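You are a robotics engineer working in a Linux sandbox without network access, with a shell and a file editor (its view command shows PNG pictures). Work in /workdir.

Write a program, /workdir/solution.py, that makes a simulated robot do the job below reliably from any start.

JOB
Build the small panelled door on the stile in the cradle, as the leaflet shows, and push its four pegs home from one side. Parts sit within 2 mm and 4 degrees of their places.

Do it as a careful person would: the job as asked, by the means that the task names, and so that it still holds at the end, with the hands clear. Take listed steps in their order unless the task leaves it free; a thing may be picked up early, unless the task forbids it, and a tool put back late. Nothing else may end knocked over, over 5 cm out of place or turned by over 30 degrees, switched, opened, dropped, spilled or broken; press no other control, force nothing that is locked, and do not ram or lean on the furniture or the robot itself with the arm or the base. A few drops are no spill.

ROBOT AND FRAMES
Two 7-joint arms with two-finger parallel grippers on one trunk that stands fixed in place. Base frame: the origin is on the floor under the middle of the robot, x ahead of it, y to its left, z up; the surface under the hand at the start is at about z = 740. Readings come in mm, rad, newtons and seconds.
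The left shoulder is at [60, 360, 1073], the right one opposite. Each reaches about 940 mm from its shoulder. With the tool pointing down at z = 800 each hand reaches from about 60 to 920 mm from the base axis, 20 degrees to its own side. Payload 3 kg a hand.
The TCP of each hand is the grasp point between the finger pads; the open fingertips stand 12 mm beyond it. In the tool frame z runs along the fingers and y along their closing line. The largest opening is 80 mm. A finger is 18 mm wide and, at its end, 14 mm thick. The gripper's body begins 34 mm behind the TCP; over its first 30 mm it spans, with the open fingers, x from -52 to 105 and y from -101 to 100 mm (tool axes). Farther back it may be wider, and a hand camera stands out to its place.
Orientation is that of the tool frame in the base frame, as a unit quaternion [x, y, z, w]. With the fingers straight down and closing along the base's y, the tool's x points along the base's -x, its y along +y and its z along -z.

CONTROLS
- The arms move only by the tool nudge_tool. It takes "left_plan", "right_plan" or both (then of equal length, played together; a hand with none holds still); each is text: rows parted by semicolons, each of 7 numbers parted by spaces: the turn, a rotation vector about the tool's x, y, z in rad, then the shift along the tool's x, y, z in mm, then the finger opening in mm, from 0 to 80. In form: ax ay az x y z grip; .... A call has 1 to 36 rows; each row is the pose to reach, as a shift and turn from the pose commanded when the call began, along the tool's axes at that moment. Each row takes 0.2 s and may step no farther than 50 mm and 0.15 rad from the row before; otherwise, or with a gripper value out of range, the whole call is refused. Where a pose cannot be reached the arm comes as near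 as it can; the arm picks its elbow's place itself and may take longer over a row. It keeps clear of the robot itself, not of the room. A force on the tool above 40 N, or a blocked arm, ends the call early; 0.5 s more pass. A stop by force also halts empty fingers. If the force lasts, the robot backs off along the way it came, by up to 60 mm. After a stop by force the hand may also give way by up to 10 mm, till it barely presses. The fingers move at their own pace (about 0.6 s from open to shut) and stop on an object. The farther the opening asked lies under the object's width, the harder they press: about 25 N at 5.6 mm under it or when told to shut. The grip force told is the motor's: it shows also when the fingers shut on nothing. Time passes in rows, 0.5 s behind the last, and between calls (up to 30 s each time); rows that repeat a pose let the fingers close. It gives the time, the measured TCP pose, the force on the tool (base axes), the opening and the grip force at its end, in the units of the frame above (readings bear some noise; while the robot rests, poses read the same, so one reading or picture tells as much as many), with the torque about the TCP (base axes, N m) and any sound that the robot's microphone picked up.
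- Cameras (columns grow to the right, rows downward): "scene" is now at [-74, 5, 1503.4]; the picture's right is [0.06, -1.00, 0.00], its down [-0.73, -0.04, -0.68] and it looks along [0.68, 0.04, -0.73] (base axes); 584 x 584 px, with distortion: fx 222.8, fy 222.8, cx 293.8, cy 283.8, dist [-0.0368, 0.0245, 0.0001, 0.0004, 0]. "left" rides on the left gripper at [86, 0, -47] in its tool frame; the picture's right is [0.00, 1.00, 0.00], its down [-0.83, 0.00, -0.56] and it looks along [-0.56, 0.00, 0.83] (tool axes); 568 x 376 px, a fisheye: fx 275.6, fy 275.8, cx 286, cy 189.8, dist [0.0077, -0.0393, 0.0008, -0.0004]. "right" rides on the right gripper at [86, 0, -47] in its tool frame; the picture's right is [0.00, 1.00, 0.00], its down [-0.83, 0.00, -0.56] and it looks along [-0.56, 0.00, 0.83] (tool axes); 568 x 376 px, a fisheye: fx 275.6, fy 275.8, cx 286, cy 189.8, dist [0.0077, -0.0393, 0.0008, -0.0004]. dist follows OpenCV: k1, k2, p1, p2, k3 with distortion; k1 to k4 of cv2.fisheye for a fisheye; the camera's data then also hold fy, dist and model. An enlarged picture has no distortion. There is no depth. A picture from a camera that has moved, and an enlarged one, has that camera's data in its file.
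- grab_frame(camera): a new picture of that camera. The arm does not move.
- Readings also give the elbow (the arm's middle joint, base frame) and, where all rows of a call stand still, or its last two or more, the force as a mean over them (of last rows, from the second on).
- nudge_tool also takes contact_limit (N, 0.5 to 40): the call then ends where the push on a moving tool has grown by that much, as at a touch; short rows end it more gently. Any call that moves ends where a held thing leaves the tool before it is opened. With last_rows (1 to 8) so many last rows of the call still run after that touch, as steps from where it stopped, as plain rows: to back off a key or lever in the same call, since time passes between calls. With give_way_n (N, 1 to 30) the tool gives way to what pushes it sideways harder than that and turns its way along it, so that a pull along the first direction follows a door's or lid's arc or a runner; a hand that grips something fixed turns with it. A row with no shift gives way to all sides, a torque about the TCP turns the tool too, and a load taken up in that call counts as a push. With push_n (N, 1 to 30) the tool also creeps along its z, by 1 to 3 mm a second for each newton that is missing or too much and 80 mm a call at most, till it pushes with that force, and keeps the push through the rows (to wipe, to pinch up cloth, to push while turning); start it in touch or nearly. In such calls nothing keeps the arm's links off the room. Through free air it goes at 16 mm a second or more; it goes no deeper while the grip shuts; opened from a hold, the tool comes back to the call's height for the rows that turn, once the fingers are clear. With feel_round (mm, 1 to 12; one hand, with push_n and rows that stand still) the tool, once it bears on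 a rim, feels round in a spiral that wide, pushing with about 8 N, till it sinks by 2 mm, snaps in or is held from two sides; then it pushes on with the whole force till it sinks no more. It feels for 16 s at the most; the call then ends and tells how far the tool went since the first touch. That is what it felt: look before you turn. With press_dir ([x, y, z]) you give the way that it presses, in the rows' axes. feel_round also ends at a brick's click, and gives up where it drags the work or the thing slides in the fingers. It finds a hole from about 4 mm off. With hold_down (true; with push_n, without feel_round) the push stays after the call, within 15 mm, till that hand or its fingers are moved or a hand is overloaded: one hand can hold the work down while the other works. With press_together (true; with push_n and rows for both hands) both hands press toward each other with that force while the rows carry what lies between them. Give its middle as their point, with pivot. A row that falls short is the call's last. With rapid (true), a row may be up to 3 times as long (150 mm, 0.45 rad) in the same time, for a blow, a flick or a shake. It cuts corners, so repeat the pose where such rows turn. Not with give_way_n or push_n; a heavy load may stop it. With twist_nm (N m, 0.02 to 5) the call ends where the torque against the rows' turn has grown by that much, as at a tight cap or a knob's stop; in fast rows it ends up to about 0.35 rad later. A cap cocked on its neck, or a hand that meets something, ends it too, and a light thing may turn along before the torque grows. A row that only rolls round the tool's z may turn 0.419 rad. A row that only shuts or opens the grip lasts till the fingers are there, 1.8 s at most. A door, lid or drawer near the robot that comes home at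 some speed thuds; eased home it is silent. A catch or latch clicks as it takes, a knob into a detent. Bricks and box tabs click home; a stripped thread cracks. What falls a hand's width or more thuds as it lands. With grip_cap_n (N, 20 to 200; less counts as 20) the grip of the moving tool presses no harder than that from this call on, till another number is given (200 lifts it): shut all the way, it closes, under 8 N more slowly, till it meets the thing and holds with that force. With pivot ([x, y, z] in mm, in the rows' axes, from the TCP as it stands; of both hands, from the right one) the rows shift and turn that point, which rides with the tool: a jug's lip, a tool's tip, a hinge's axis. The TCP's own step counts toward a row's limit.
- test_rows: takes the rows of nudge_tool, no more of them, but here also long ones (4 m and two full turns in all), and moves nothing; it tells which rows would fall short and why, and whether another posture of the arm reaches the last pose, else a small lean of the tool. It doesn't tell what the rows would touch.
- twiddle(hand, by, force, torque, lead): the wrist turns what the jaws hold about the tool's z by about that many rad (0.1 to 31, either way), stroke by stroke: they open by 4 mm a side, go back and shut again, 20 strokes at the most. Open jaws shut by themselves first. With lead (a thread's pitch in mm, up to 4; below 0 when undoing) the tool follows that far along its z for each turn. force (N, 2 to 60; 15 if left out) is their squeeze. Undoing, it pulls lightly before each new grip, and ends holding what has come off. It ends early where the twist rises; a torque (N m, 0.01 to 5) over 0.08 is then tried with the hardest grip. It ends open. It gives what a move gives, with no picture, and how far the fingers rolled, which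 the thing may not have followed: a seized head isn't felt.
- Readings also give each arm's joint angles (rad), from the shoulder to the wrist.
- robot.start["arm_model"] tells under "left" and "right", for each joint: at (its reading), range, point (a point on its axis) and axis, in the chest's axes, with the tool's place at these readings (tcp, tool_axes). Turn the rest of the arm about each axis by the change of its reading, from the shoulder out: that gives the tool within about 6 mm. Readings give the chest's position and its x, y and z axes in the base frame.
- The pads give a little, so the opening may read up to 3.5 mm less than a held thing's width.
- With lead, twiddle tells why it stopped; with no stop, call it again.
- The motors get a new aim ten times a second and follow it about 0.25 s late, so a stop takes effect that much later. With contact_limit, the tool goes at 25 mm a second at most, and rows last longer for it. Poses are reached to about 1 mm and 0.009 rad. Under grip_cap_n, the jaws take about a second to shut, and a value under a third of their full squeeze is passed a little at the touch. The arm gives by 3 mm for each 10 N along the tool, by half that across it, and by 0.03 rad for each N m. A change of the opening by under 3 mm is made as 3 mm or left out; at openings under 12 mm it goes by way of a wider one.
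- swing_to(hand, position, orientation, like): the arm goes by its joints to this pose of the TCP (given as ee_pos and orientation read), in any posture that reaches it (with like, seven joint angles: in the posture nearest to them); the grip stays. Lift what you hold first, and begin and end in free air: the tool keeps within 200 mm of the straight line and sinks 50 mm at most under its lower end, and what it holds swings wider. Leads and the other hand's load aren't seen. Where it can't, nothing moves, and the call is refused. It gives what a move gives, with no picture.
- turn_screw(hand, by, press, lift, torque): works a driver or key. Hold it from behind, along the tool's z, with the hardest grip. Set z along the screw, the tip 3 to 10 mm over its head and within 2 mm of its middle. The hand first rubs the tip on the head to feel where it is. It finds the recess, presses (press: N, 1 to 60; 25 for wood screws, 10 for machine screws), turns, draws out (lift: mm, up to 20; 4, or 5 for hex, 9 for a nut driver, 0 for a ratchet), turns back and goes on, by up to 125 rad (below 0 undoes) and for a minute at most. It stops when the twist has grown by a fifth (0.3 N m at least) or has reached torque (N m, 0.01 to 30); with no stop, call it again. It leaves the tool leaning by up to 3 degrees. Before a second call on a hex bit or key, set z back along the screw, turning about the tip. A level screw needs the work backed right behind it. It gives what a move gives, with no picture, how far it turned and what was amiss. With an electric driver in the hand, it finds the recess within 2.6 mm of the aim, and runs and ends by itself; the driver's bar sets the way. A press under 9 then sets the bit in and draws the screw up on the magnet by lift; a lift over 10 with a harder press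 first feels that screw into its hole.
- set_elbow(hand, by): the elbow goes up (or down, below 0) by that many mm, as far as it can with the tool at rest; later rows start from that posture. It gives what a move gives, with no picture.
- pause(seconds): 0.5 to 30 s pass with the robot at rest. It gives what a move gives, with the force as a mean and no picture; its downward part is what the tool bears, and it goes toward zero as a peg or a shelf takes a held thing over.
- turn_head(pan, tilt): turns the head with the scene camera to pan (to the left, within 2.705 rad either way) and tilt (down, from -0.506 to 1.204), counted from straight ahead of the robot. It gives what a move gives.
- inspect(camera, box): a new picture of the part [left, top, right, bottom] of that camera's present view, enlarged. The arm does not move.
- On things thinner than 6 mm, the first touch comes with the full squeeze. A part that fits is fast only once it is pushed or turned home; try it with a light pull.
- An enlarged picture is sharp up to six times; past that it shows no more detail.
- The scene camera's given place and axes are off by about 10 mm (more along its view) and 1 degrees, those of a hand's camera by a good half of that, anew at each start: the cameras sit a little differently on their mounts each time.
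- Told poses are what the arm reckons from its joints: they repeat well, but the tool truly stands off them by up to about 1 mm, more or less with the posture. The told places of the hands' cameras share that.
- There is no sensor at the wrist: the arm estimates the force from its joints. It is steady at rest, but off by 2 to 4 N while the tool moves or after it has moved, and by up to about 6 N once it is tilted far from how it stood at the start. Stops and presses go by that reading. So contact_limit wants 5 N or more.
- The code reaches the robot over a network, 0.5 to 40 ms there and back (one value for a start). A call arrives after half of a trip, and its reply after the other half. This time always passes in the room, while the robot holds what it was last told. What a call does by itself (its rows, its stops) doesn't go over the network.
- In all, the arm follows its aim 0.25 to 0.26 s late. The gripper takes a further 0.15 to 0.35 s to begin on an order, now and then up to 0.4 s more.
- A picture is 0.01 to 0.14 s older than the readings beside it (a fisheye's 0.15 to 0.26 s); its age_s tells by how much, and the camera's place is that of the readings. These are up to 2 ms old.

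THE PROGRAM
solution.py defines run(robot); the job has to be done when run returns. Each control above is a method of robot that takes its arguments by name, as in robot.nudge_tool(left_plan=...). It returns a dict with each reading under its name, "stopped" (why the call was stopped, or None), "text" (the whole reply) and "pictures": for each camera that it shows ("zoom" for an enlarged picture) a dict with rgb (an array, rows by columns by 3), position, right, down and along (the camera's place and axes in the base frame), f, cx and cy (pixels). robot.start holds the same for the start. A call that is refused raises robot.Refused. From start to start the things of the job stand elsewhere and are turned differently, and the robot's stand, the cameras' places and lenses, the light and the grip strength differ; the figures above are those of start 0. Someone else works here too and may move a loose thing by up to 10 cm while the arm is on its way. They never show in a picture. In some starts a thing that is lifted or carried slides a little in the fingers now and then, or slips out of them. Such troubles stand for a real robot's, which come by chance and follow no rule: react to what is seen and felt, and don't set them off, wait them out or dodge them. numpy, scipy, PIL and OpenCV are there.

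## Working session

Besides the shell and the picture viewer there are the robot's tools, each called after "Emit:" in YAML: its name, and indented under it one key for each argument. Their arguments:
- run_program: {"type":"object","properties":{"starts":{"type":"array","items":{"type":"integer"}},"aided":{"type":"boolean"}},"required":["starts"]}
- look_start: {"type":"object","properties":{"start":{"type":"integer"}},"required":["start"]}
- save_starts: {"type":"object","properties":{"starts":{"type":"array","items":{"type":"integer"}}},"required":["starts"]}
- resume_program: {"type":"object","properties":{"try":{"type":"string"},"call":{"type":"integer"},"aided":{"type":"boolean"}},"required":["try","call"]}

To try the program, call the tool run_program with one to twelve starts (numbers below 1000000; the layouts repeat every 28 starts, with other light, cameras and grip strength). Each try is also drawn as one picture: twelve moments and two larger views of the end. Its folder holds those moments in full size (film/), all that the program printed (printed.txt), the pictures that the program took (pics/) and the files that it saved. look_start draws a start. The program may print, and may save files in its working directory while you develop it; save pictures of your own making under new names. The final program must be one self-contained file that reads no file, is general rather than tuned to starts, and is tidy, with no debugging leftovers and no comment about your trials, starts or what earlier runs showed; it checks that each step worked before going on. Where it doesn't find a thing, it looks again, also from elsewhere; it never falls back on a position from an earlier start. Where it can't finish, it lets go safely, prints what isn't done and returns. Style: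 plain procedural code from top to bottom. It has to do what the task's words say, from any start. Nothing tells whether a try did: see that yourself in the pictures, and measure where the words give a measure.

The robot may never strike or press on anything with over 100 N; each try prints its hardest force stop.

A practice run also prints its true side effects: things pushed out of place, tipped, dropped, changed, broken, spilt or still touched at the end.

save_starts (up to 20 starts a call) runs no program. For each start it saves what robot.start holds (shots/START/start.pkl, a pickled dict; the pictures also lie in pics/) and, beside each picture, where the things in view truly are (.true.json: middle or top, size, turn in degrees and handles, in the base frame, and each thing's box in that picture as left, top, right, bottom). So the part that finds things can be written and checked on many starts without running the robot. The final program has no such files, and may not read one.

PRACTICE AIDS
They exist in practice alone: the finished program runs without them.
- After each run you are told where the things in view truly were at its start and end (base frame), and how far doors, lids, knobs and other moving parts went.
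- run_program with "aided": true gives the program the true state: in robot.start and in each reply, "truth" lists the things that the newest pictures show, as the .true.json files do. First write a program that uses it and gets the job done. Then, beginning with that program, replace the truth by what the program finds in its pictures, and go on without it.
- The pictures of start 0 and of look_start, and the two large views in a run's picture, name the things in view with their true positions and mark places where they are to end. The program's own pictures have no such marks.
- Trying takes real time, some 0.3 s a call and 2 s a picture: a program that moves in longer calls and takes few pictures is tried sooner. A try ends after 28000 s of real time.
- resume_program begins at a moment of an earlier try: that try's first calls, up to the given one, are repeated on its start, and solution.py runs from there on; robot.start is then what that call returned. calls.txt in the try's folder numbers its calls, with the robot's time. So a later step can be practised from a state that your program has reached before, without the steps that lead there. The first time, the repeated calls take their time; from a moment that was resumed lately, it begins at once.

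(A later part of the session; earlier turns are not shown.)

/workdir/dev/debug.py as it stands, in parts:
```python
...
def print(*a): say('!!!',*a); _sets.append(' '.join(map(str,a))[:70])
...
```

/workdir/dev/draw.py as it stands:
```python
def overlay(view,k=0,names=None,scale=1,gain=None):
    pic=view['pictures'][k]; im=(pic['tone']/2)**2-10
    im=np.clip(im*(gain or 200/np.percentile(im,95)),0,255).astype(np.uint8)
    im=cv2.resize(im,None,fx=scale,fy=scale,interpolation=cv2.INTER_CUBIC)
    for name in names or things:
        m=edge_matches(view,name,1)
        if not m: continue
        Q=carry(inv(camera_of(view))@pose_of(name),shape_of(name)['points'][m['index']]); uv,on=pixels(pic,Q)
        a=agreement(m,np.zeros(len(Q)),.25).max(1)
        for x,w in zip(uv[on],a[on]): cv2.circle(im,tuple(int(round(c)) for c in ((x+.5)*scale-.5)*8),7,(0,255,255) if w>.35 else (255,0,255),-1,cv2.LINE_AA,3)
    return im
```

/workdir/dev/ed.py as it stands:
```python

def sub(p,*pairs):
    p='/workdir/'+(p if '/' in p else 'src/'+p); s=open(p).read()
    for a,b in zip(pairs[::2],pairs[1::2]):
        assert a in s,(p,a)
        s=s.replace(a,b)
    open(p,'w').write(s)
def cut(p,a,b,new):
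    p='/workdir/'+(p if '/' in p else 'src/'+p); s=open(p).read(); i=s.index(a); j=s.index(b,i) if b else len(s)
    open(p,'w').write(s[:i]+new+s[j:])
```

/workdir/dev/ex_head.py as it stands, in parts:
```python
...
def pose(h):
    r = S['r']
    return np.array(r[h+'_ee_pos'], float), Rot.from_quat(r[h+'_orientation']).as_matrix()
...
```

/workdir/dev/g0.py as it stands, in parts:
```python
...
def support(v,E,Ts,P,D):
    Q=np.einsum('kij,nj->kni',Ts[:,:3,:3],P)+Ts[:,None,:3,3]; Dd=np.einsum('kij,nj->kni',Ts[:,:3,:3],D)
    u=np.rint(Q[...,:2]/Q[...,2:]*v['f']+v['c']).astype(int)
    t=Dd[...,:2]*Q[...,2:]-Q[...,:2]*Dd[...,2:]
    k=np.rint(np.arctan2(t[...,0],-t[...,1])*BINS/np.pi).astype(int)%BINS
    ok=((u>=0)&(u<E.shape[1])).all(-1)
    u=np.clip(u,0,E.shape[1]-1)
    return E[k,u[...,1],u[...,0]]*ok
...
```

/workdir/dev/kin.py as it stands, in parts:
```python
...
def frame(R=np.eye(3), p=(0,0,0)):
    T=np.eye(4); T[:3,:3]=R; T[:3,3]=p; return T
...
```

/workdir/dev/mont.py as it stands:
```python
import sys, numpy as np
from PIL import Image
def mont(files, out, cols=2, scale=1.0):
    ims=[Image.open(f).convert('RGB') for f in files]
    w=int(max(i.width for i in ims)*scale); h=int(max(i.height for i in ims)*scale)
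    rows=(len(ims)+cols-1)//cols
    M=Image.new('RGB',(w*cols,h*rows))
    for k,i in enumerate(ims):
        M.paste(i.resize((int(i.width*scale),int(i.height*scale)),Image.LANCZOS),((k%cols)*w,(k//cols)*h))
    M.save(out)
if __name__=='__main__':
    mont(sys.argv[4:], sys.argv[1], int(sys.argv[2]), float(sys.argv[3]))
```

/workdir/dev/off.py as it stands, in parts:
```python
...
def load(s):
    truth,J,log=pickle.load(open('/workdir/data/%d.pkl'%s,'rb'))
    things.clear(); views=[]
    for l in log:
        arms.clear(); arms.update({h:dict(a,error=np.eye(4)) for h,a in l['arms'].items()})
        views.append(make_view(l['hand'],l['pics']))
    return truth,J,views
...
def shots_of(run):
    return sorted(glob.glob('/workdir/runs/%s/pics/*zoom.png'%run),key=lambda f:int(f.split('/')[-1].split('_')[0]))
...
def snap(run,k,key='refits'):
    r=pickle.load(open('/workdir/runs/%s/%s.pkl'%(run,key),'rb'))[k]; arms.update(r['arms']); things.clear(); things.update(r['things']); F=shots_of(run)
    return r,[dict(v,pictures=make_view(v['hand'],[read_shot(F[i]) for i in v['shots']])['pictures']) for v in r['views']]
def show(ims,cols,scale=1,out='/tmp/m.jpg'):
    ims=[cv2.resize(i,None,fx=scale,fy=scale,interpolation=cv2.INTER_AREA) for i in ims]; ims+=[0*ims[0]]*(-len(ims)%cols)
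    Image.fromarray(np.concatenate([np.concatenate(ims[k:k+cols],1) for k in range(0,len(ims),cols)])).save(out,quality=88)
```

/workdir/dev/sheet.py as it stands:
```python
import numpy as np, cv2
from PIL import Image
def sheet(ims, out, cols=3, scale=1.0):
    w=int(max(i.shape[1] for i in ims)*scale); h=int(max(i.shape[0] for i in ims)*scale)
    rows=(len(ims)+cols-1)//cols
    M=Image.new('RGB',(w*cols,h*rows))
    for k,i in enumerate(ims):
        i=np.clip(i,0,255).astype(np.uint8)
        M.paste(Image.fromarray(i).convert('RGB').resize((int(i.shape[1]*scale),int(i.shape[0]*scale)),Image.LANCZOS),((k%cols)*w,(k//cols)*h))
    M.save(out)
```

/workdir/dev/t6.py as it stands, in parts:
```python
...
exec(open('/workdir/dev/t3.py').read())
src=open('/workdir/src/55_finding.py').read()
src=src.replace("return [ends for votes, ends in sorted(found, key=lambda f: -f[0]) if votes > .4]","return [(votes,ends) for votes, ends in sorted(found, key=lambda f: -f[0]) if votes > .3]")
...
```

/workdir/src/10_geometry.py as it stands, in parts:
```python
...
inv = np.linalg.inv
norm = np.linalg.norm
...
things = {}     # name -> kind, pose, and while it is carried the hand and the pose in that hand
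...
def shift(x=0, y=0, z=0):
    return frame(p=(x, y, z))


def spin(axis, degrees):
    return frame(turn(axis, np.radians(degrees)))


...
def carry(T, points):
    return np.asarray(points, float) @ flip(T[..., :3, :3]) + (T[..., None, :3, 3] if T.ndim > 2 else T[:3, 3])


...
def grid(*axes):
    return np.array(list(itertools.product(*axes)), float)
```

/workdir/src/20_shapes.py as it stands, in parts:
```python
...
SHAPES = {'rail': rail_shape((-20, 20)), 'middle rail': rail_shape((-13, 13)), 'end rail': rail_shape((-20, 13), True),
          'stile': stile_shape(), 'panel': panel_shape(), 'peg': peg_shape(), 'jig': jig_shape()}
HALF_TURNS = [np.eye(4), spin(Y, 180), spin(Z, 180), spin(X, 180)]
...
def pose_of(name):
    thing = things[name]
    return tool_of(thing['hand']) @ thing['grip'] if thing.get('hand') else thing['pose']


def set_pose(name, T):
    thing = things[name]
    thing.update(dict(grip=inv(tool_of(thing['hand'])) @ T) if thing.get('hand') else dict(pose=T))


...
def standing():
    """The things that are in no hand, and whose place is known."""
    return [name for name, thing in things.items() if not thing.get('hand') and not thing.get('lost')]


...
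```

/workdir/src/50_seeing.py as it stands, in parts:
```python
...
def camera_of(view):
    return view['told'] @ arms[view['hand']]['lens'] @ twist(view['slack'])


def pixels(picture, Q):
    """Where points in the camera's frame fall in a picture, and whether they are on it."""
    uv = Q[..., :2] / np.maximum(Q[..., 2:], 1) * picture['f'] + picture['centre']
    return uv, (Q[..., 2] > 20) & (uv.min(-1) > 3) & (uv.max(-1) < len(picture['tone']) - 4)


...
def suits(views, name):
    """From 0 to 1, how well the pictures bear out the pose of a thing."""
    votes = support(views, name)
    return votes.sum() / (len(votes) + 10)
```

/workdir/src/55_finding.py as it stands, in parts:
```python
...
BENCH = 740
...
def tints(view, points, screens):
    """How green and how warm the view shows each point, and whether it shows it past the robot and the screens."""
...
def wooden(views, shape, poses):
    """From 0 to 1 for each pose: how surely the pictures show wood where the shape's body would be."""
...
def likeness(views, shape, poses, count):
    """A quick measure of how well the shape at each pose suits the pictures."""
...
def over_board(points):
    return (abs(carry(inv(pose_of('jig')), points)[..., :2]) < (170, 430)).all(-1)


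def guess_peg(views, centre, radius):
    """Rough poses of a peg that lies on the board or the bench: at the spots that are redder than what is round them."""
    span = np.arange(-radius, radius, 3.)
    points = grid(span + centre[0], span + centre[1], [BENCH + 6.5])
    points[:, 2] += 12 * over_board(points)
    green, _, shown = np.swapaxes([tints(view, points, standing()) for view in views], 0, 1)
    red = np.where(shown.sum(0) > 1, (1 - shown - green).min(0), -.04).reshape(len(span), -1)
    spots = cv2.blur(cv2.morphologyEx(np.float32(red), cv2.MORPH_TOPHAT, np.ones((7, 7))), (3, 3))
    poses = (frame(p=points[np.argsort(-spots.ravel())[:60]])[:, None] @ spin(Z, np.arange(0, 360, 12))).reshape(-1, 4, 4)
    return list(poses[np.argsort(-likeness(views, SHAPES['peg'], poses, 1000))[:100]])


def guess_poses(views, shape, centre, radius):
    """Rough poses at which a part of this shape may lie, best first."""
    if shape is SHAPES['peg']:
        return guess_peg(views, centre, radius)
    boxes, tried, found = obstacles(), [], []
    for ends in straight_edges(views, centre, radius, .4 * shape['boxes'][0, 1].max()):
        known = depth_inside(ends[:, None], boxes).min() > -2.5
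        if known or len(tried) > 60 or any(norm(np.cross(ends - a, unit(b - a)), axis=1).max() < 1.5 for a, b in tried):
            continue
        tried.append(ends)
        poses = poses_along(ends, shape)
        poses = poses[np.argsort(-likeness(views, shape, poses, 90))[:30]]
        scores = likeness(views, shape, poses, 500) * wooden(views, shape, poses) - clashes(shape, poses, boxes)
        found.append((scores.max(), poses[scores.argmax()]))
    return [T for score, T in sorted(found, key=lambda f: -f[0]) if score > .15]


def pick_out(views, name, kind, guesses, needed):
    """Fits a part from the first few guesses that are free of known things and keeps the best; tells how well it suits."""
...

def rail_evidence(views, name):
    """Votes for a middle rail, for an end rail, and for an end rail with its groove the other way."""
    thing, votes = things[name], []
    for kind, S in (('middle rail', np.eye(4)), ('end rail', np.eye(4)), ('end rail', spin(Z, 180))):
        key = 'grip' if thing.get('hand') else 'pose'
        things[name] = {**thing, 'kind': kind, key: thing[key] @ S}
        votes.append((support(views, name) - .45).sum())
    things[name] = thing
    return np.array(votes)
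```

```bash
cd /workdir; cat dev/lg.sh; grep -n "top stile" runs/067_start91/log.txt | head -50 | cut -c1-220; grep -n "DROP" runs/067_start91/log.txt runs/067_start88/log.txt runs/067_start100/log.txt
```

```text
#!/bin/bash
# lg.sh RUN PATTERN N
sed -n "/$2/,\$p" /workdir/runs/$1/log.txt | grep -v "votes\|--- step\|slipped out\|!!! DROP" | sed 's/  */ /g; s/tcp in part//; s/^\[ *[0-9]* */[/' | cut -c1-170 | head -$3
123:[1999 630] take top stile stile left w 22.0 skew 0 tcp in part [  0.  25. -11.] z [ 0.  0. -1.] from None
124:[2007 637]  refit v38 top stile score 0.94 n [189] moved [-0.  -0.6 -0.1 -0.  -0.3  0.2] at [672.1  89.9 772.4] views [0.64] [0.5]
126:[2029 645]  refit v39 top stile score 0.89 n [97] moved [-0.8 -0.8  0.1  0.  -1.1  0.1] at [672.4  89.1 832.3] views [0.57] [0.3] gap 22.0
127:[2038 648] DROP top stile [ 507.   23. 1080.]
130:[2041 651] !!! DROP top stile
133:[2042 652] !!! the top stile slipped out of the jaws
135:[2119 683]  pick_out top stile 0.69 [445.85  59.78 758.83]
138:[2119 683] take top stile stile left w 22.0 skew 0 tcp in part [ 0. -0. -3.] z [ 0.14 -0.   -0.99] from None
139:[2143 688]  refit v40 top stile score 0.84 n [173] moved [-0.3 -0.3 -0.3 -0.  -0.8  0. ] at [446.   59.4 759.2] views [0.67] [0.8]
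141:[2160 696]  refit v41 top stile score 0.82 n [68] moved [-1.   1.4 -2.7  0.  -1.8 -0. ] at [446.5  59.9 821.8] views [0.64] [0.7] gap 22.0
142:[2176 702] insert top stile top stile left short 0 z [ 0.04  0.   -1.  ]
143:[2207 716]  refit v42 top stile score 0.72 n [66, 349] moved [ 0.7  0.2 -0.3 -0.1  4.2  0.2] at [ 789.7   79.8 1005.1] views [0.56 0.57] [0.3 1. ] gap 22.0
144:[2227 727]  refit v43 top stile score 0.63 n [64, 273] moved [-0.   0.6 -1.3  0.   1.  -0.1] at [789.9  81.1 975.3] views [0.41 0.55] [0.2 0.9] gap 22.0
145:[2243 738]  refit v44 top stile score 0.61 n [65, 273] moved [ 0.1  0.1  0.  -0.2  0.1 -0.4] at [790.6  80.2 974.4] views [0.43 0.56] [0.4 0.9] gap 22.0
147:[2275 751]  refit v45 top stile score 0.64 n [64, 273] moved [ 0.  -0.1  0.   0.1  0.2  0.3] at [790.   80.4 976.8] views [0.42 0.55] [0.5 0.8] gap 22.0
148:[2300 762]  refit v46 top stile score 0.62 n [65, 272] moved [ 0.2 -0.1  0.1 -0.   0.   0.2] at [790.1  80.5 974.4] views [0.43 0.56] [0.5 0.8] gap 22.0
150:[2332 776]  refit v47 top stile score 0.62 n [65, 274] moved [-0.3 -0.1  0.3 -0.  -0.2 -0. ] at [790.   81.3 976.8] views [0.41 0.55] [0.4 0.7] gap 22.0
151:[2356 787]  refit v48 top stile score 0.64 n [66, 273] moved [ 0.3 -0.2 -0.4 -0.   0.2  0.1] at [789.1  80.3 974.3] views [0.46 0.56] [0.4 0.7] gap 22.0
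152:[2379 798]  refit v49 top stile score 0.64 n [65, 273] moved [-0.1  0.1  0.1  0.1  0.  -0.1] at [790.2  79.7 974.5] views [0.43 0.56] [0.5 0.8] gap 22.0
154:[2394 802] !!! the top stile would not go in
157:[2408 807] insert top stile top stile left short 0 z [ 0.12 -0.   -0.99]
158:[2438 820]  refit v50 top stile score 0.64 n [66, 315] moved [ 0.5 -0.6 -0.4 -0.2  0.7 -0.1] at [ 789.3   79.3 1004.8] views [0.45 0.6 ] [0.3 0.3] gap 22.0
159:[2463 831]  refit v51 top stile score 0.55 n [65, 295] moved [ 0.8 -1.4 -0.5 -0.1  2.9  0.2] at [789.1  78.4 974.8] views [0.42 0.59] [0.5 1. ] gap 22.0
160:[2484 842]  refit v52 top stile score 0.52 n [63, 289] moved [ 0.5 -1.1 -0.3  0.   0.9 -0.2] at [789.1  79.1 974.1] views [0.43 0.59] [0.6 0.9] gap 22.0
161:[2506 853]  refit v53 top stile score 0.50 n [64, 287] moved [-0.1  0.1 -0.1  0.   1.1  0. ] at [789.8  80.1 974.5] views [0.45 0.6 ] [0.4 0.9] gap 22.0
163:[2537 866]  refit v54 top stile score 0.55 n [64, 292] moved [-0.3 -1.   0.3  0.  -0.9  0.3] at [790.3  79.  976.7] views [0.45 0.59] [0.4 0.8] gap 22.0
164:[2563 877]  refit v55 top stile score 0.49 n [64, 288] moved [ 0.1  0.1 -0.3 -0.   0.8 -0.3] at [789.2  80.3 974.5] views [0.43 0.6 ] [0.5 0.9] gap 22.0
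165:[2586 888]  refit v56 top stile score 0.52 n [61, 286] moved [ 1.3 -1.4 -0.2 -0.  -0.1 -0.2] at [788.9  78.8 974.4] views [0.44 0.59] [0.5 0.8] gap 22.0
166:[2608 899]  refit v57 top stile score 0.50 n [64, 286] moved [-1.3  0.7  0.2  0.2  0.2  0.4] at [791.2  80.8 973.9] views [0.46 0.6 ] [0.4 0.8] gap 22.0
167:[2628 910]  refit v58 top stile score 0.49 n [64, 285] moved [ 0.5  0.2 -0.1 -0.3 -0.1 -0.6] at [789.8  80.1 974.2] views [0.45 0.59] [0.5 0.8] gap 22.0
169:[2660 924]  refit v59 top stile score 0.50 n [66, 288] moved [ 0.7  0.2  0.1 -0.2 -0.  -0.3] at [788.8  81.6 976.4] views [0.46 0.59] [0.5 0.6] gap 22.0
170:[2684 935]  refit v60 top stile score 0.50 n [64, 287] moved [-1.   0.7  0.1  0.2 -0.   0.5] at [790.8  81.4 974.2] views [0.46 0.6 ] [0.4 0.8] gap 22.0
171:[2707 946]  refit v61 top stile score 0.52 n [64, 289] moved [-0.4 -1.1  0.2  0.2 -0.2  0.6] at [790.5  79.3 974.5] views [0.46 0.59] [0.6 0.8] gap 22.0
172:[2728 957]  refit v62 top stile score 0.53 n [62, 284] moved [ 1.7 -0.6 -0.3 -0.1  0.4 -0.6] at [788.   79.4 974.6] views [0.43 0.6 ] [0.4 0.8] gap 22.0
173:[2750 968]  refit v63 top stile score 0.50 n [64, 288] moved [-1.6  1.2  0.2  0.2 -0.2  0.7] at [791.1  81.8 974. ] views [0.46 0.6 ] [0.4 0.8] gap 22.0
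174:[2774 979]  refit v64 top stile score 0.50 n [64, 284] moved [ 0.6  0.6 -0.4 -0.2 -0.3 -0.9] at [789.6  80.2 974.4] views [0.44 0.6 ] [0.4 0.8] gap 22.0
175:[2780 980] !!! the top stile would not line up
178:[2801 984] insert top stile top stile left short 0 z [ 0.22 -0.01 -0.98]
179:[2830 997]  refit v65 top stile score 0.55 n [63, 310] moved [-1.3  0.3 -0.3 -0.  -1.7  0.6] at [ 790.7   80.6 1004.6] views [0.48 0.59] [0.4 0.3] gap 22.0
180:[2851 1008]  refit v66 top stile score 0.53 n [65, 287] moved [ 1.2  0.6  0.4 -0.1  1.4 -0.3] at [789.2  80.1 974.1] views [0.44 0.6 ] [0.3 0.6] gap 22.0
181:[2876 1019]  refit v67 top stile score 0.54 n [62, 288] moved [ 1.  -2.1 -0.4  0.   0.3  0.2] at [788.2  78.3 974.4] views [0.43 0.59] [0.4 0.6] gap 22.0
182:[2904 1030]  refit v68 top stile score 0.52 n [62, 284] moved [ 0.3 -0.3 -0.4 -0.   0.7 -0. ] at [789.8  79.9 973.9] views [0.45 0.6 ] [0.5 0.6] gap 22.0
184:[2934 1043]  refit v69 top stile score 0.53 n [64, 290] moved [-1.4  1.6  0.7 -0.1 -1.  -0.2] at [790.5  82.6 976.2] views [0.46 0.6 ] [0.4 0.6] gap 22.0
185:[2954 1054]  refit v70 top stile score 0.49 n [64, 288] moved [-0.5 -0.8 -0.1  0.3  0.3  0.9] at [790.5  78.9 974.4] views [0.45 0.6 ] [0.4 0.6] gap 22.0
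186:[2972 1065]  refit v71 top stile score 0.52 n [62, 282] moved [ 1.9 -0.7 -0.7 -0.1  0.6 -0.7] at [787.7  79.2 974.3] views [0.44 0.6 ] [0.5 0.5] gap 22.0
187:[2996 1076]  refit v72 top stile score 0.48 n [62, 288] moved [-1.8 -0.5  0.8  0.3 -0.3  0.9] at [791.6  79.9 973.6] views [0.46 0.59] [0.4 0.5] gap 22.0
188:[3022 1087]  refit v73 top stile score 0.49 n [63, 289] moved [-0.1 -0.1  0.  -0.1 -0.3 -0.3] at [789.3  80.5 974.1] views [0.43 0.6 ] [0.4 0.6] gap 22.0
190:[3058 1101]  refit v74 top stile score 0.48 n [66, 289] moved [ 0.6  1.4 -0.1 -0.2  0.1 -0.5] at [789.4  82.4 976.7] views [0.45 0.6 ] [0.4 0.5] gap 22.0
191:[3079 1112]  refit v75 top stile score 0.51 n [61, 285] moved [ 1.4  0.3 -0.6  0.1  0.4  0.1] at [788.1  81.1 974.8] views [0.44 0.59] [0.5 0.5] gap 22.0
192:[3098 1123]  refit v76 top stile score 0.48 n [64, 283] moved [-0.3  0.8  0.3 -0.3 -0.2 -0.6] at [789.5  80.7 974.2] views [0.44 0.6 ] [0.4 0.6] gap 22.0
runs/067_start91/log.txt:14:[ 329  88] DROP rail 1 [578. 369. 831.]
runs/067_start91/log.txt:16:[ 333  91] !!! DROP rail 1
runs/067_start91/log.txt:89:[1062 393] DROP far panel [ 680. -153.  990.]
runs/067_start91/log.txt:92:[1068 396] !!! DROP far panel
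runs/067_start91/log.txt:127:[2038 648] DROP top stile [ 507.   23. 1080.]
runs/067_start91/log.txt:130:[2041 651] !!! DROP top stile
runs/067_start88/log.txt:72:[ 952 369] DROP far panel [ 690. -380.  947.]
runs/067_start88/log.txt:75:[ 958 372] !!! DROP far panel
runs/067_start88/log.txt:150:[1893 727] DROP peg 4 [ 600. -171.  816.]
runs/067_start88/log.txt:152:[1901 730] !!! DROP peg 4
runs/067_start100/log.txt:40:[ 595 190] DROP rail 3 [619. 127. 913.]
runs/067_start100/log.txt:42:[ 599 193] !!! DROP rail 3
runs/067_start100/log.txt:108:[1262 469] DROP near panel [529.  96. 923.]
runs/067_start100/log.txt:111:[1267 472] !!! DROP near panel
runs/067_start100/log.txt:136:[1662 583] DROP far panel [563.  93. 943.]
runs/067_start100/log.txt:139:[1666 586] !!! DROP far panel
runs/067_start100/log.txt:261:[3175 1091] DROP top stile [ 789.   30. 1004.]
runs/067_start100/log.txt:263:[3181 1094] !!! DROP top stile
```

```bash
cd /workdir; python3 dev/mont.py /tmp/m.jpg 1 0.6 runs/067_start91/v040* runs/067_start91/v042* ; python3 -c "
from PIL import Image; print(Image.open('/tmp/m.jpg').size)"
```

```text
(1363, 680)
```

View /tmp/m.jpg

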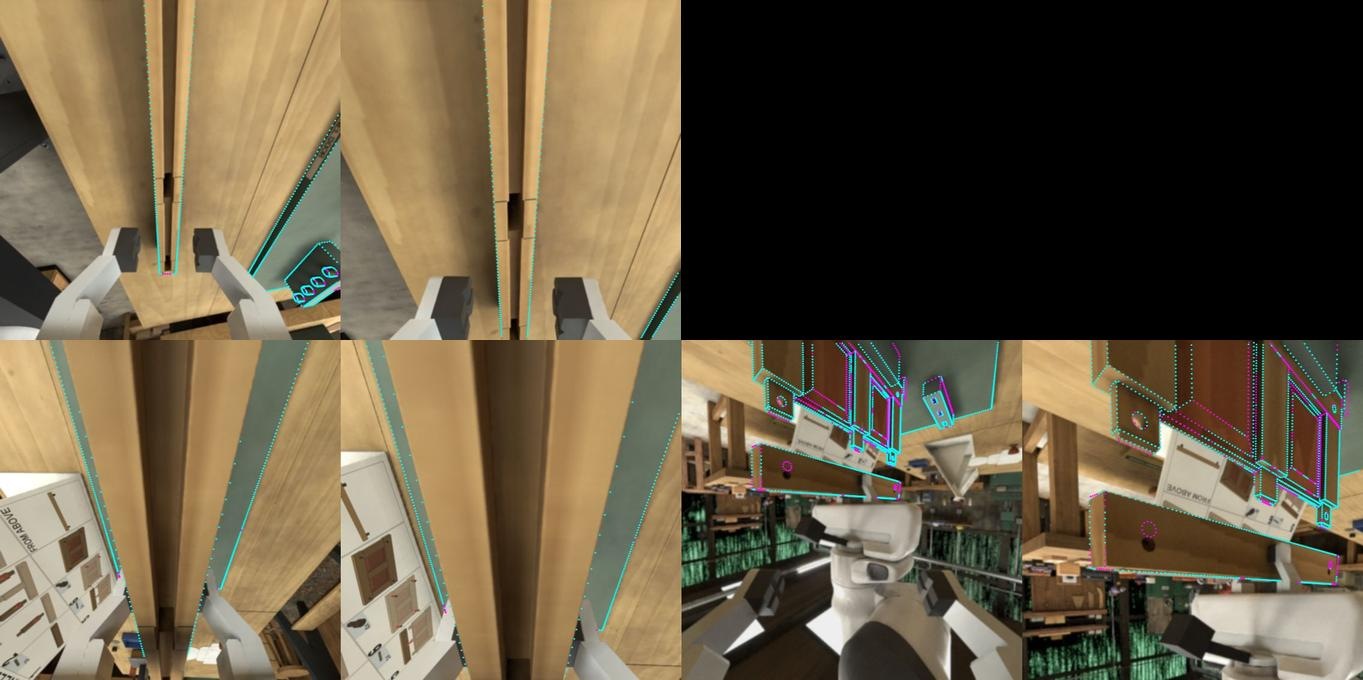

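```bash
cd /workdir; python3 - <<'EOF'
exec(open('/workdir/dev/ed.py').read())
cut('55_finding.py','def rail_evidence',None,'''def evidence(views, name, options):
    """Votes for each option: that the part is of this kind, and turned so from its present pose."""
    thing, votes = things[name], []
    for kind, S in options:
        key = 'grip' if thing.get('hand') else 'pose'
        things[name] = {**thing, 'kind': kind, key: thing[key] @ S}
        votes.append((support(views, name) - .45).sum())
    things[name] = thing
    return np.array(votes)


def rail_evidence(views, name):
    """Votes for a middle rail, for an end rail, and for an end rail with its groove the other way."""
    return evidence(views, name, (('middle rail', np.eye(4)), ('end rail', np.eye(4)), ('end rail', spin(Z, 180))))


def find_groove(views, name):
    """Turns the pose of a stile over if its groove and holes show on the other side."""
    turns = HALF_TURNS[:2]
    set_pose(name, pose_of(name) @ turns[evidence(views, name, [('stile', S) for S in turns]).argmax()])


''')
EOF
cat > /tmp/t.py <<'EOF'
exec(open('/workdir/dev/off.py').read())
for run in ('067_start91','067_start100','067_start88','067_start89','067_start94','067_start95'):
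    F=pickle.load(open('/workdir/runs/%s/finds.pkl'%run,'rb'))
    print(run,[(i,f['kind'],f['centre'][:2].round().tolist()) for i,f in enumerate(F)][:24])
r,views=snap('067_start91',[i for i,f in enumerate(pickle.load(open('/workdir/runs/067_start91/finds.pkl','rb'))) if f['kind']=='stile'][0],'finds')
g=guess_poses(views,SHAPES['stile'],r['centre'],330)
print(pick_out(views,'top stile','stile',g,.58)); print(pose_of('top stile'))
print(evidence(views,'top stile',[('stile',S) for S in HALF_TURNS[:2]]))
EOF
python3 /tmp/t.py
```

```text
067_start91 [(0, 'rail', [781.0, 410.0]), (1, 'rail', [578.0, 369.0]), (2, 'panel', [680.0, -153.0]), (3, 'panel', [730.0, -250.0]), (4, 'panel', [530.0, -250.0]), (5, 'panel', [730.0, 80.0]), (6, 'stile', [506.0, 23.0])]
067_start100 [(0, 'rail', [780.0, 359.0]), (1, 'rail', [540.0, 358.0]), (2, 'rail', [619.0, 127.0]), (3, 'rail', [555.0, 133.0]), (4, 'rail', [542.0, 117.0]), (5, 'panel', [529.0, 96.0]), (6, 'stile', [671.0, 40.0]), (7, 'panel', [563.0, 93.0]), (8, 'panel', [612.0, 89.0]), (9, 'panel', [609.0, 83.0]), (10, 'stile', [633.0, 70.0]), (11, 'stile', [790.0, 30.0]), (12, 'stile', [730.0, 29.0]), (13, 'stile', [530.0, 29.0]), (14, 'stile', [730.0, 359.0]), (15, 'stile', [730.0, -301.0]), (16, 'stile', [530.0, 359.0]), (17, 'stile', [530.0, -301.0]), (18, 'stile', [790.0, 30.0]), (19, 'stile', [730.0, 29.0]), (20, 'stile', [530.0, 29.0])]
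067_start88 [(0, 'rail', [780.0, 310.0]), (1, 'panel', [690.0, -381.0]), (2, 'panel', [728.0, -330.0]), (3, 'peg', [600.0, -170.0]), (4, 'peg', [530.0, -21.0]), (5, 'peg', [530.0, -351.0]), (6, 'peg', [730.0, -21.0]), (7, 'peg', [730.0, -351.0]), (8, 'peg', [531.0, 309.0]), (9, 'peg', [731.0, 309.0]), (10, 'peg', [600.0, -170.0]), (11, 'peg', [530.0, -21.0]), (12, 'peg', [530.0, -351.0]), (13, 'peg', [730.0, -21.0]), (14, 'peg', [730.0, -351.0]), (15, 'peg', [531.0, 309.0]), (16, 'peg', [731.0, 309.0]), (17, 'peg', [600.0, -170.0]), (18, 'peg', [531.0, -20.0]), (19, 'peg', [530.0, -350.0]), (20, 'peg', [731.0, -20.0]), (21, 'peg', [730.0, -350.0]), (22, 'peg', [531.0, 310.0]), (23, 'peg', [731.0, 310.0])]
067_start89 [(0, 'rail', [780.0, 410.0]), (1, 'rail', [570.0, 161.0]), (2, 'panel', [904.0, -210.0]), (3, 'panel', [571.0, -170.0]), (4, 'panel', [531.0, -250.0]), (5, 'panel', [393.0, -99.0]), (6, 'panel', [392.0, -100.0]), (7, 'panel', [391.0, -98.0])]
067_start94 [(0, 'rail', [781.0, 309.0]), (1, 'panel', [601.0, -6.0]), (2, 'panel', [530.0, -20.0]), (3, 'panel', [730.0, -20.0]), (4, 'panel', [530.0, 310.0]), (5, 'stile', [540.0, 127.0])]
067_start95 [(0, 'rail', [780.0, 310.0]), (1, 'rail', [680.0, 393.0]), (2, 'rail', [584.0, 218.0]), (3, 'panel', [784.0, -308.0]), (4, 'stile', [594.0, 49.0]), (5, 'peg', [723.0, -146.0]), (6, 'peg', [731.0, -127.0])]
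0.6854734758364947
[[ -0.99   0.04   0.14 445.85]
 [  0.04   1.    -0.    59.78]
 [ -0.14   0.    -0.99 758.83]
 [  0.     0.     0.     1.  ]]
[399.64 688.36]
```

```bash
cd /workdir; cat > /tmp/t.py <<'EOF'
exec(open('/workdir/dev/off.py').read())
for k in (5,3):
    r,views=snap('067_start88',k,'finds')
    t=time.time(); g=guess_poses(views,SHAPES['peg'],r['centre'],330)
    print(len(views),time.time()-t,[T[:2,3].round().tolist() for T in g[:12]])
    d=[norm(T[:2,3]-[518,-390]) for T in g]; print(np.min(d),np.argmin(d))
    print(pick_out(views,'peg 4','peg',g,.3)); print(pose_of('peg 4'), suits(views,'peg 4'),len(support(views,'peg 4')), wooden(views,SHAPES['peg'],pose_of('peg 4')[None]))
    if k==5:
        ims=[]
        for v in views:
            Q=carry(inv(camera_of(v)),[[518,-390,746]])
            for i in sorted(range(len(v['pictures'])),key=lambda i:-v['pictures'][i]['f']):
                uv,on=pixels(v['pictures'][i],Q)
                if on[0] and uv.min()>50 and uv.max()<518:
                    u,w=uv[0].astype(int); ims.append(overlay(v,i)[w-50:w+50,u-50:u+50]); break
        show(ims,4,3)
EOF
python3 /tmp/t.py
```

```text
4 1.7013978958129883 [[812.0, -291.0], [809.0, -291.0], [812.0, -291.0], [812.0, -294.0], [812.0, -294.0], [812.0, -333.0], [812.0, -297.0], [812.0, -300.0], [812.0, -297.0], [812.0, -333.0], [812.0, -318.0], [812.0, -330.0]]
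298.26251977059434 59
0Traceback (most recent call last):
  File "/tmp/t.py", line 7, in <module>
    print(pick_out(views,'peg 4','peg',g,.3)); print(pose_of('peg 4'), suits(views,'peg 4'),len(support(views,'peg 4')), wooden(views,SHAPES['peg'],pose_of('peg 4')[None]))
                                                     ~~~~~~~^^^^^^^^^
  File "/workdir/src/20_shapes.py", line 137, in pose_of
    thing = things[name]
            ~~~~~~^^^^^^
KeyError: 'peg 4'
```

View /tmp/m.jpg

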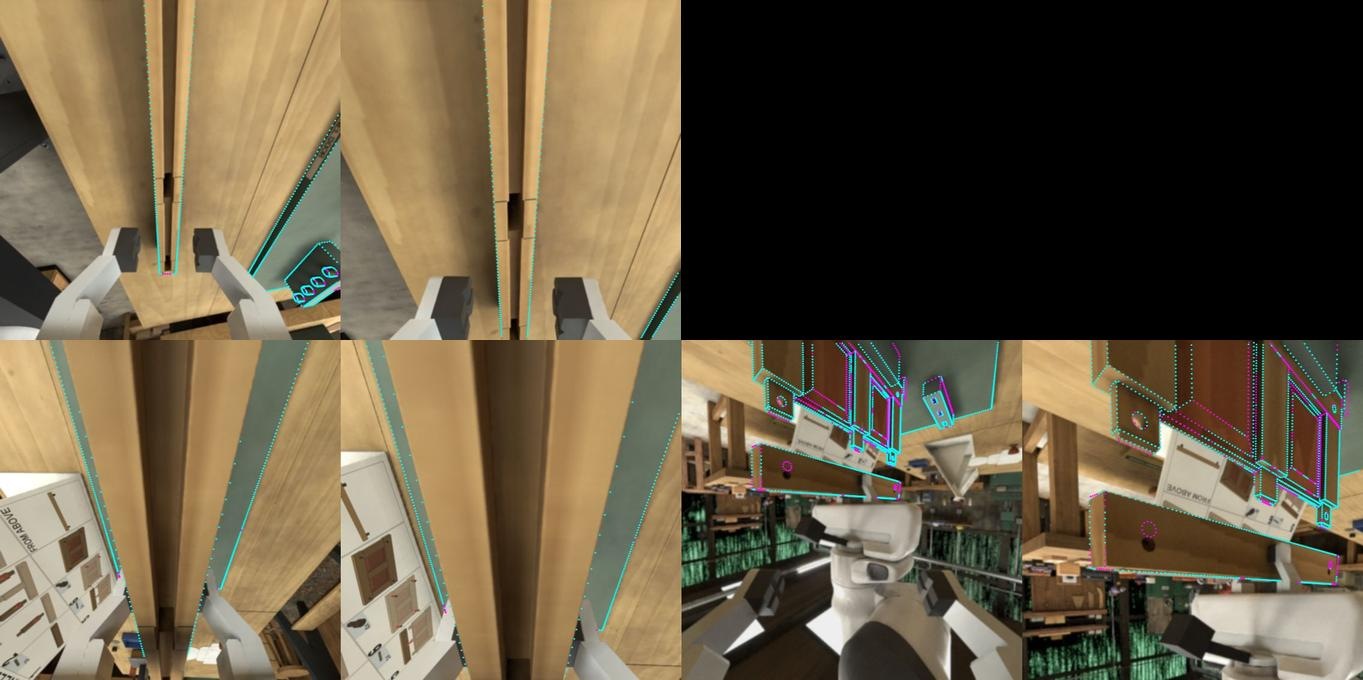

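```bash
cd /workdir; cat > /tmp/t.py <<'EOF'
exec(open('/workdir/dev/off.py').read())
r,views=snap('067_start88',5,'finds')
print({n:(pose_of(n)[:3,3].round().tolist(),t.get('joint')) for n,t in things.items()})
show([overlay(v,0) for v in views],2,1)
EOF
python3 /tmp/t.py
```

```text
{'jig': ([791.0, -21.0, 739.0], None), 'stile': ([791.0, -21.0, 796.0], None), 'top stile': ([791.0, -21.0, 940.0], 'top stile'), 'near panel': ([791.0, -84.0, 867.0], 'right panel'), 'peg 1': ([780.0, 106.0, 801.0], 'lower left peg'), 'peg 2': ([779.0, -147.0, 800.0], 'lower right peg'), 'peg 3': ([720.0, -335.0, 791.0], None), 'rail 1': ([791.0, 105.0, 868.0], 'left end rail'), 'rail 2': ([791.0, -21.0, 868.0], 'middle rail'), 'rail 3': ([791.0, -147.0, 868.0], 'right end rail'), 'far panel': ([791.0, 42.0, 868.0], 'left panel')}
```

View /tmp/m.jpg

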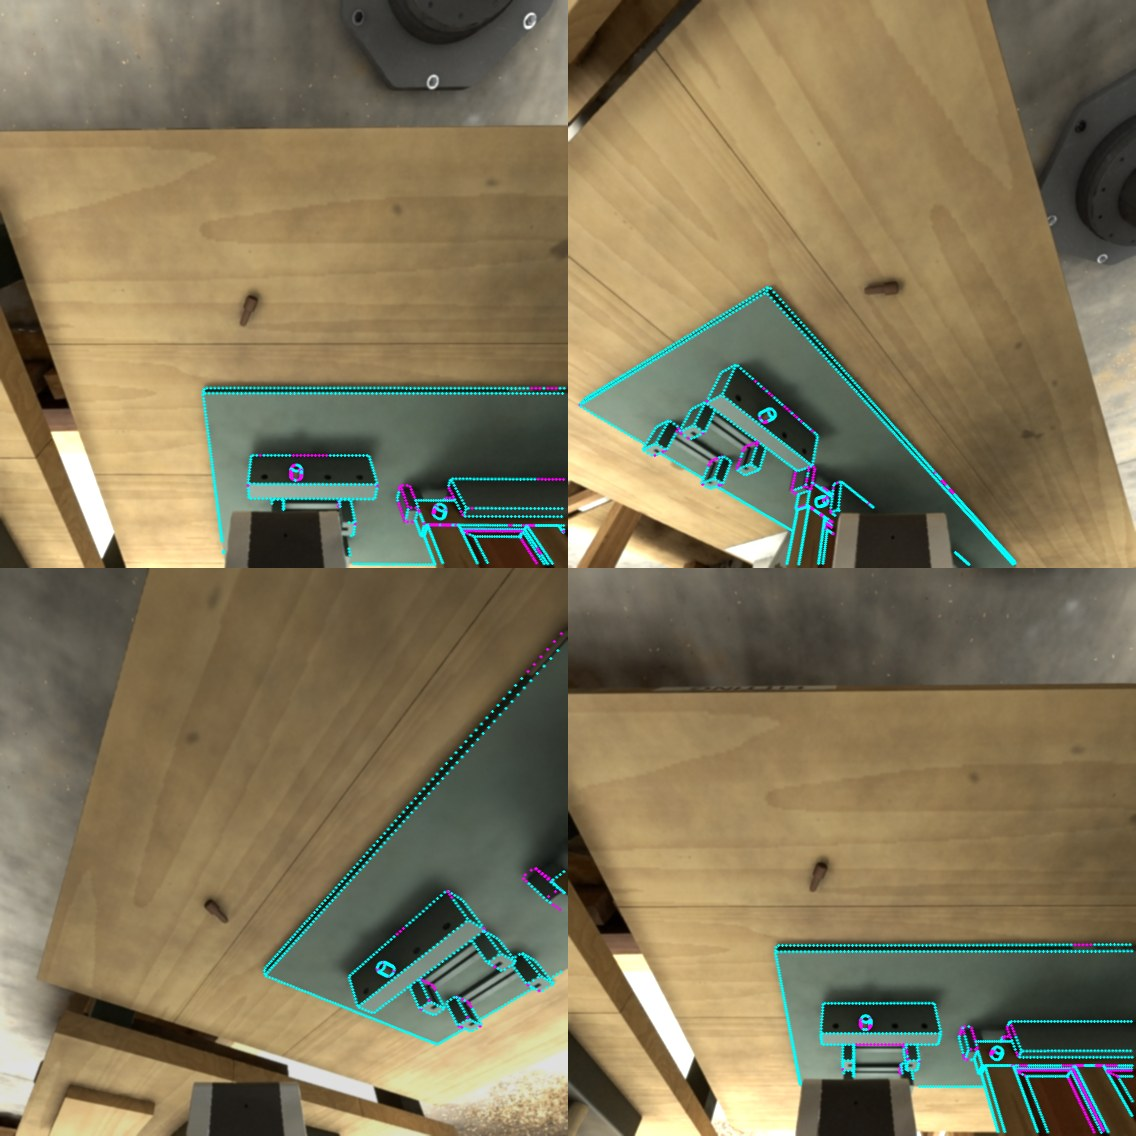

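```bash
cd /workdir; python3 - <<'EOF'
exec(open('/workdir/dev/ed.py').read())
cut('55_finding.py',"    poses = (frame(p=points[np.argsort(-spots.ravel())","def guess_poses",'''    spots, guesses = spots.ravel(), []
    for _ in range(10):
        distance = norm(points - points[spots.argmax()], axis=1)
        poses = (frame(p=points[distance < 10])[:, None] @ spin(Z, np.arange(0, 360, 12))).reshape(-1, 4, 4)
        best = poses[likeness(views, SHAPES['peg'], poses, 1000).argmax()]
        guesses += [best, best @ shift(7) @ spin(Z, 180)]
        spots[distance < 30] = -1
    return guesses


''')
EOF
cat > /tmp/t.py <<'EOF'
exec(open('/workdir/dev/off.py').read())
import os
cases=[]
for run in sorted(os.listdir('/workdir/runs')):
    f='/workdir/runs/%s/finds.pkl'%run
    if os.path.exists(f) and run>='055':
        try: F=pickle.load(open(f,'rb'))
        except Exception: continue
        ks=[i for i,x in enumerate(F) if x['kind']=='peg']
        if ks and len(shots_of(run)): cases+=[(run,k) for k in ks[:3]]
print(cases)
for run,k in cases:
    r,views=snap(run,k,'finds')
    t=time.time(); g=guess_poses(views,SHAPES['peg'],r['centre'],330)
    print(run,k,len(views),round(time.time()-t,1),[T[:2,3].round().tolist() for T in g[:12:2]])
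    s=pick_out(views,'peg x','peg',g,.3); print('   ',s)
    if s>.3: print('   ',pose_of('peg x')[:3,3], suits(views,'peg x'),len(support(views,'peg x')), wooden(views,SHAPES['peg'],pose_of('peg x')[None]))
EOF
python3 /tmp/t.py
```

```text
[('067_start88', 3), ('067_start88', 4), ('067_start88', 5), ('067_start95', 5), ('067_start95', 6)]
067_start88 3 4 5.9 [[840.0, -437.0], [615.0, 136.0], [777.0, -449.0], [732.0, -449.0], [867.0, -449.0], [798.0, -437.0]]
    0.43725217560780877
    [614.01 132.08 748.35] 0.5373862615995646 383 [0.56]
067_start88 4 4 6.5 [[815.0, -321.0], [296.0, -174.0], [812.0, -297.0], [323.0, -78.0], [275.0, -141.0], [791.0, 126.0]]
    0.033615292146223615
067_start88 5 4 6.0 [[854.0, -672.0], [812.0, -291.0], [812.0, -318.0], [515.0, -390.0], [539.0, -657.0], [596.0, -657.0]]
    0.6554194263170857
    [ 514.27 -389.06  746.45] 0.7972171151438405 406 [0.81]
067_start95 5 4 5.7 [[732.0, -128.0], [750.0, -461.0], [615.0, -410.0], [960.0, -404.0], [615.0, 118.0], [960.0, -437.0]]
    0.6117210012247212
    [ 731.55 -127.24  759.48] 0.7421732275112878 412 [0.81]
067_start95 6 4 5.6 [[722.0, -133.0], [959.0, -358.0], [617.0, 137.0], [614.0, -388.0], [959.0, -436.0], [956.0, -202.0]]
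    0.6026382148260058
    [ 722.21 -132.11  759.25] 0.7305567037457712 414 [0.81]
```

```bash
cd /workdir; cat > /tmp/t2.py <<'EOF'
exec(open('/workdir/dev/off.py').read())
ims=[]
for run,k in [('067_start88', 3), ('067_start88', 5), ('067_start95', 5)]:
    r,views=snap(run,k,'finds'); centre=r['centre']; radius=330
    span = np.arange(-radius, radius, 3.)
    points = grid(span + centre[0], span + centre[1], [BENCH + 6.5])
    points[:, 2] += 12 * over_board(points)
    green, _, shown = np.swapaxes([tints(view, points, standing()) for view in views], 0, 1)
    red = np.where(shown.sum(0) > 1, (1 - shown - green).min(0), -.04).reshape(len(span), -1)
    a = cv2.blur(cv2.morphologyEx(np.float32(red), cv2.MORPH_TOPHAT, np.ones((7, 7))), (3, 3))
    reds=np.float32(1-shown-green).reshape(len(views),len(span),-1)
    tops=np.array([cv2.morphologyEx(m, cv2.MORPH_TOPHAT, np.ones((7, 7))).ravel() for m in reds])
    b=cv2.blur(np.float32((tops+1-shown).min(0)*(shown.sum(0)>1)).reshape(len(span),-1),(3,3))
    for m in (red*2+.2,a*6,b*6): ims.append(np.uint8(np.clip(m*255,0,255))[...,None].repeat(3,2))
show(ims,3,1.7)
EOF
python3 /tmp/t2.py
```

```text
(no output)
```

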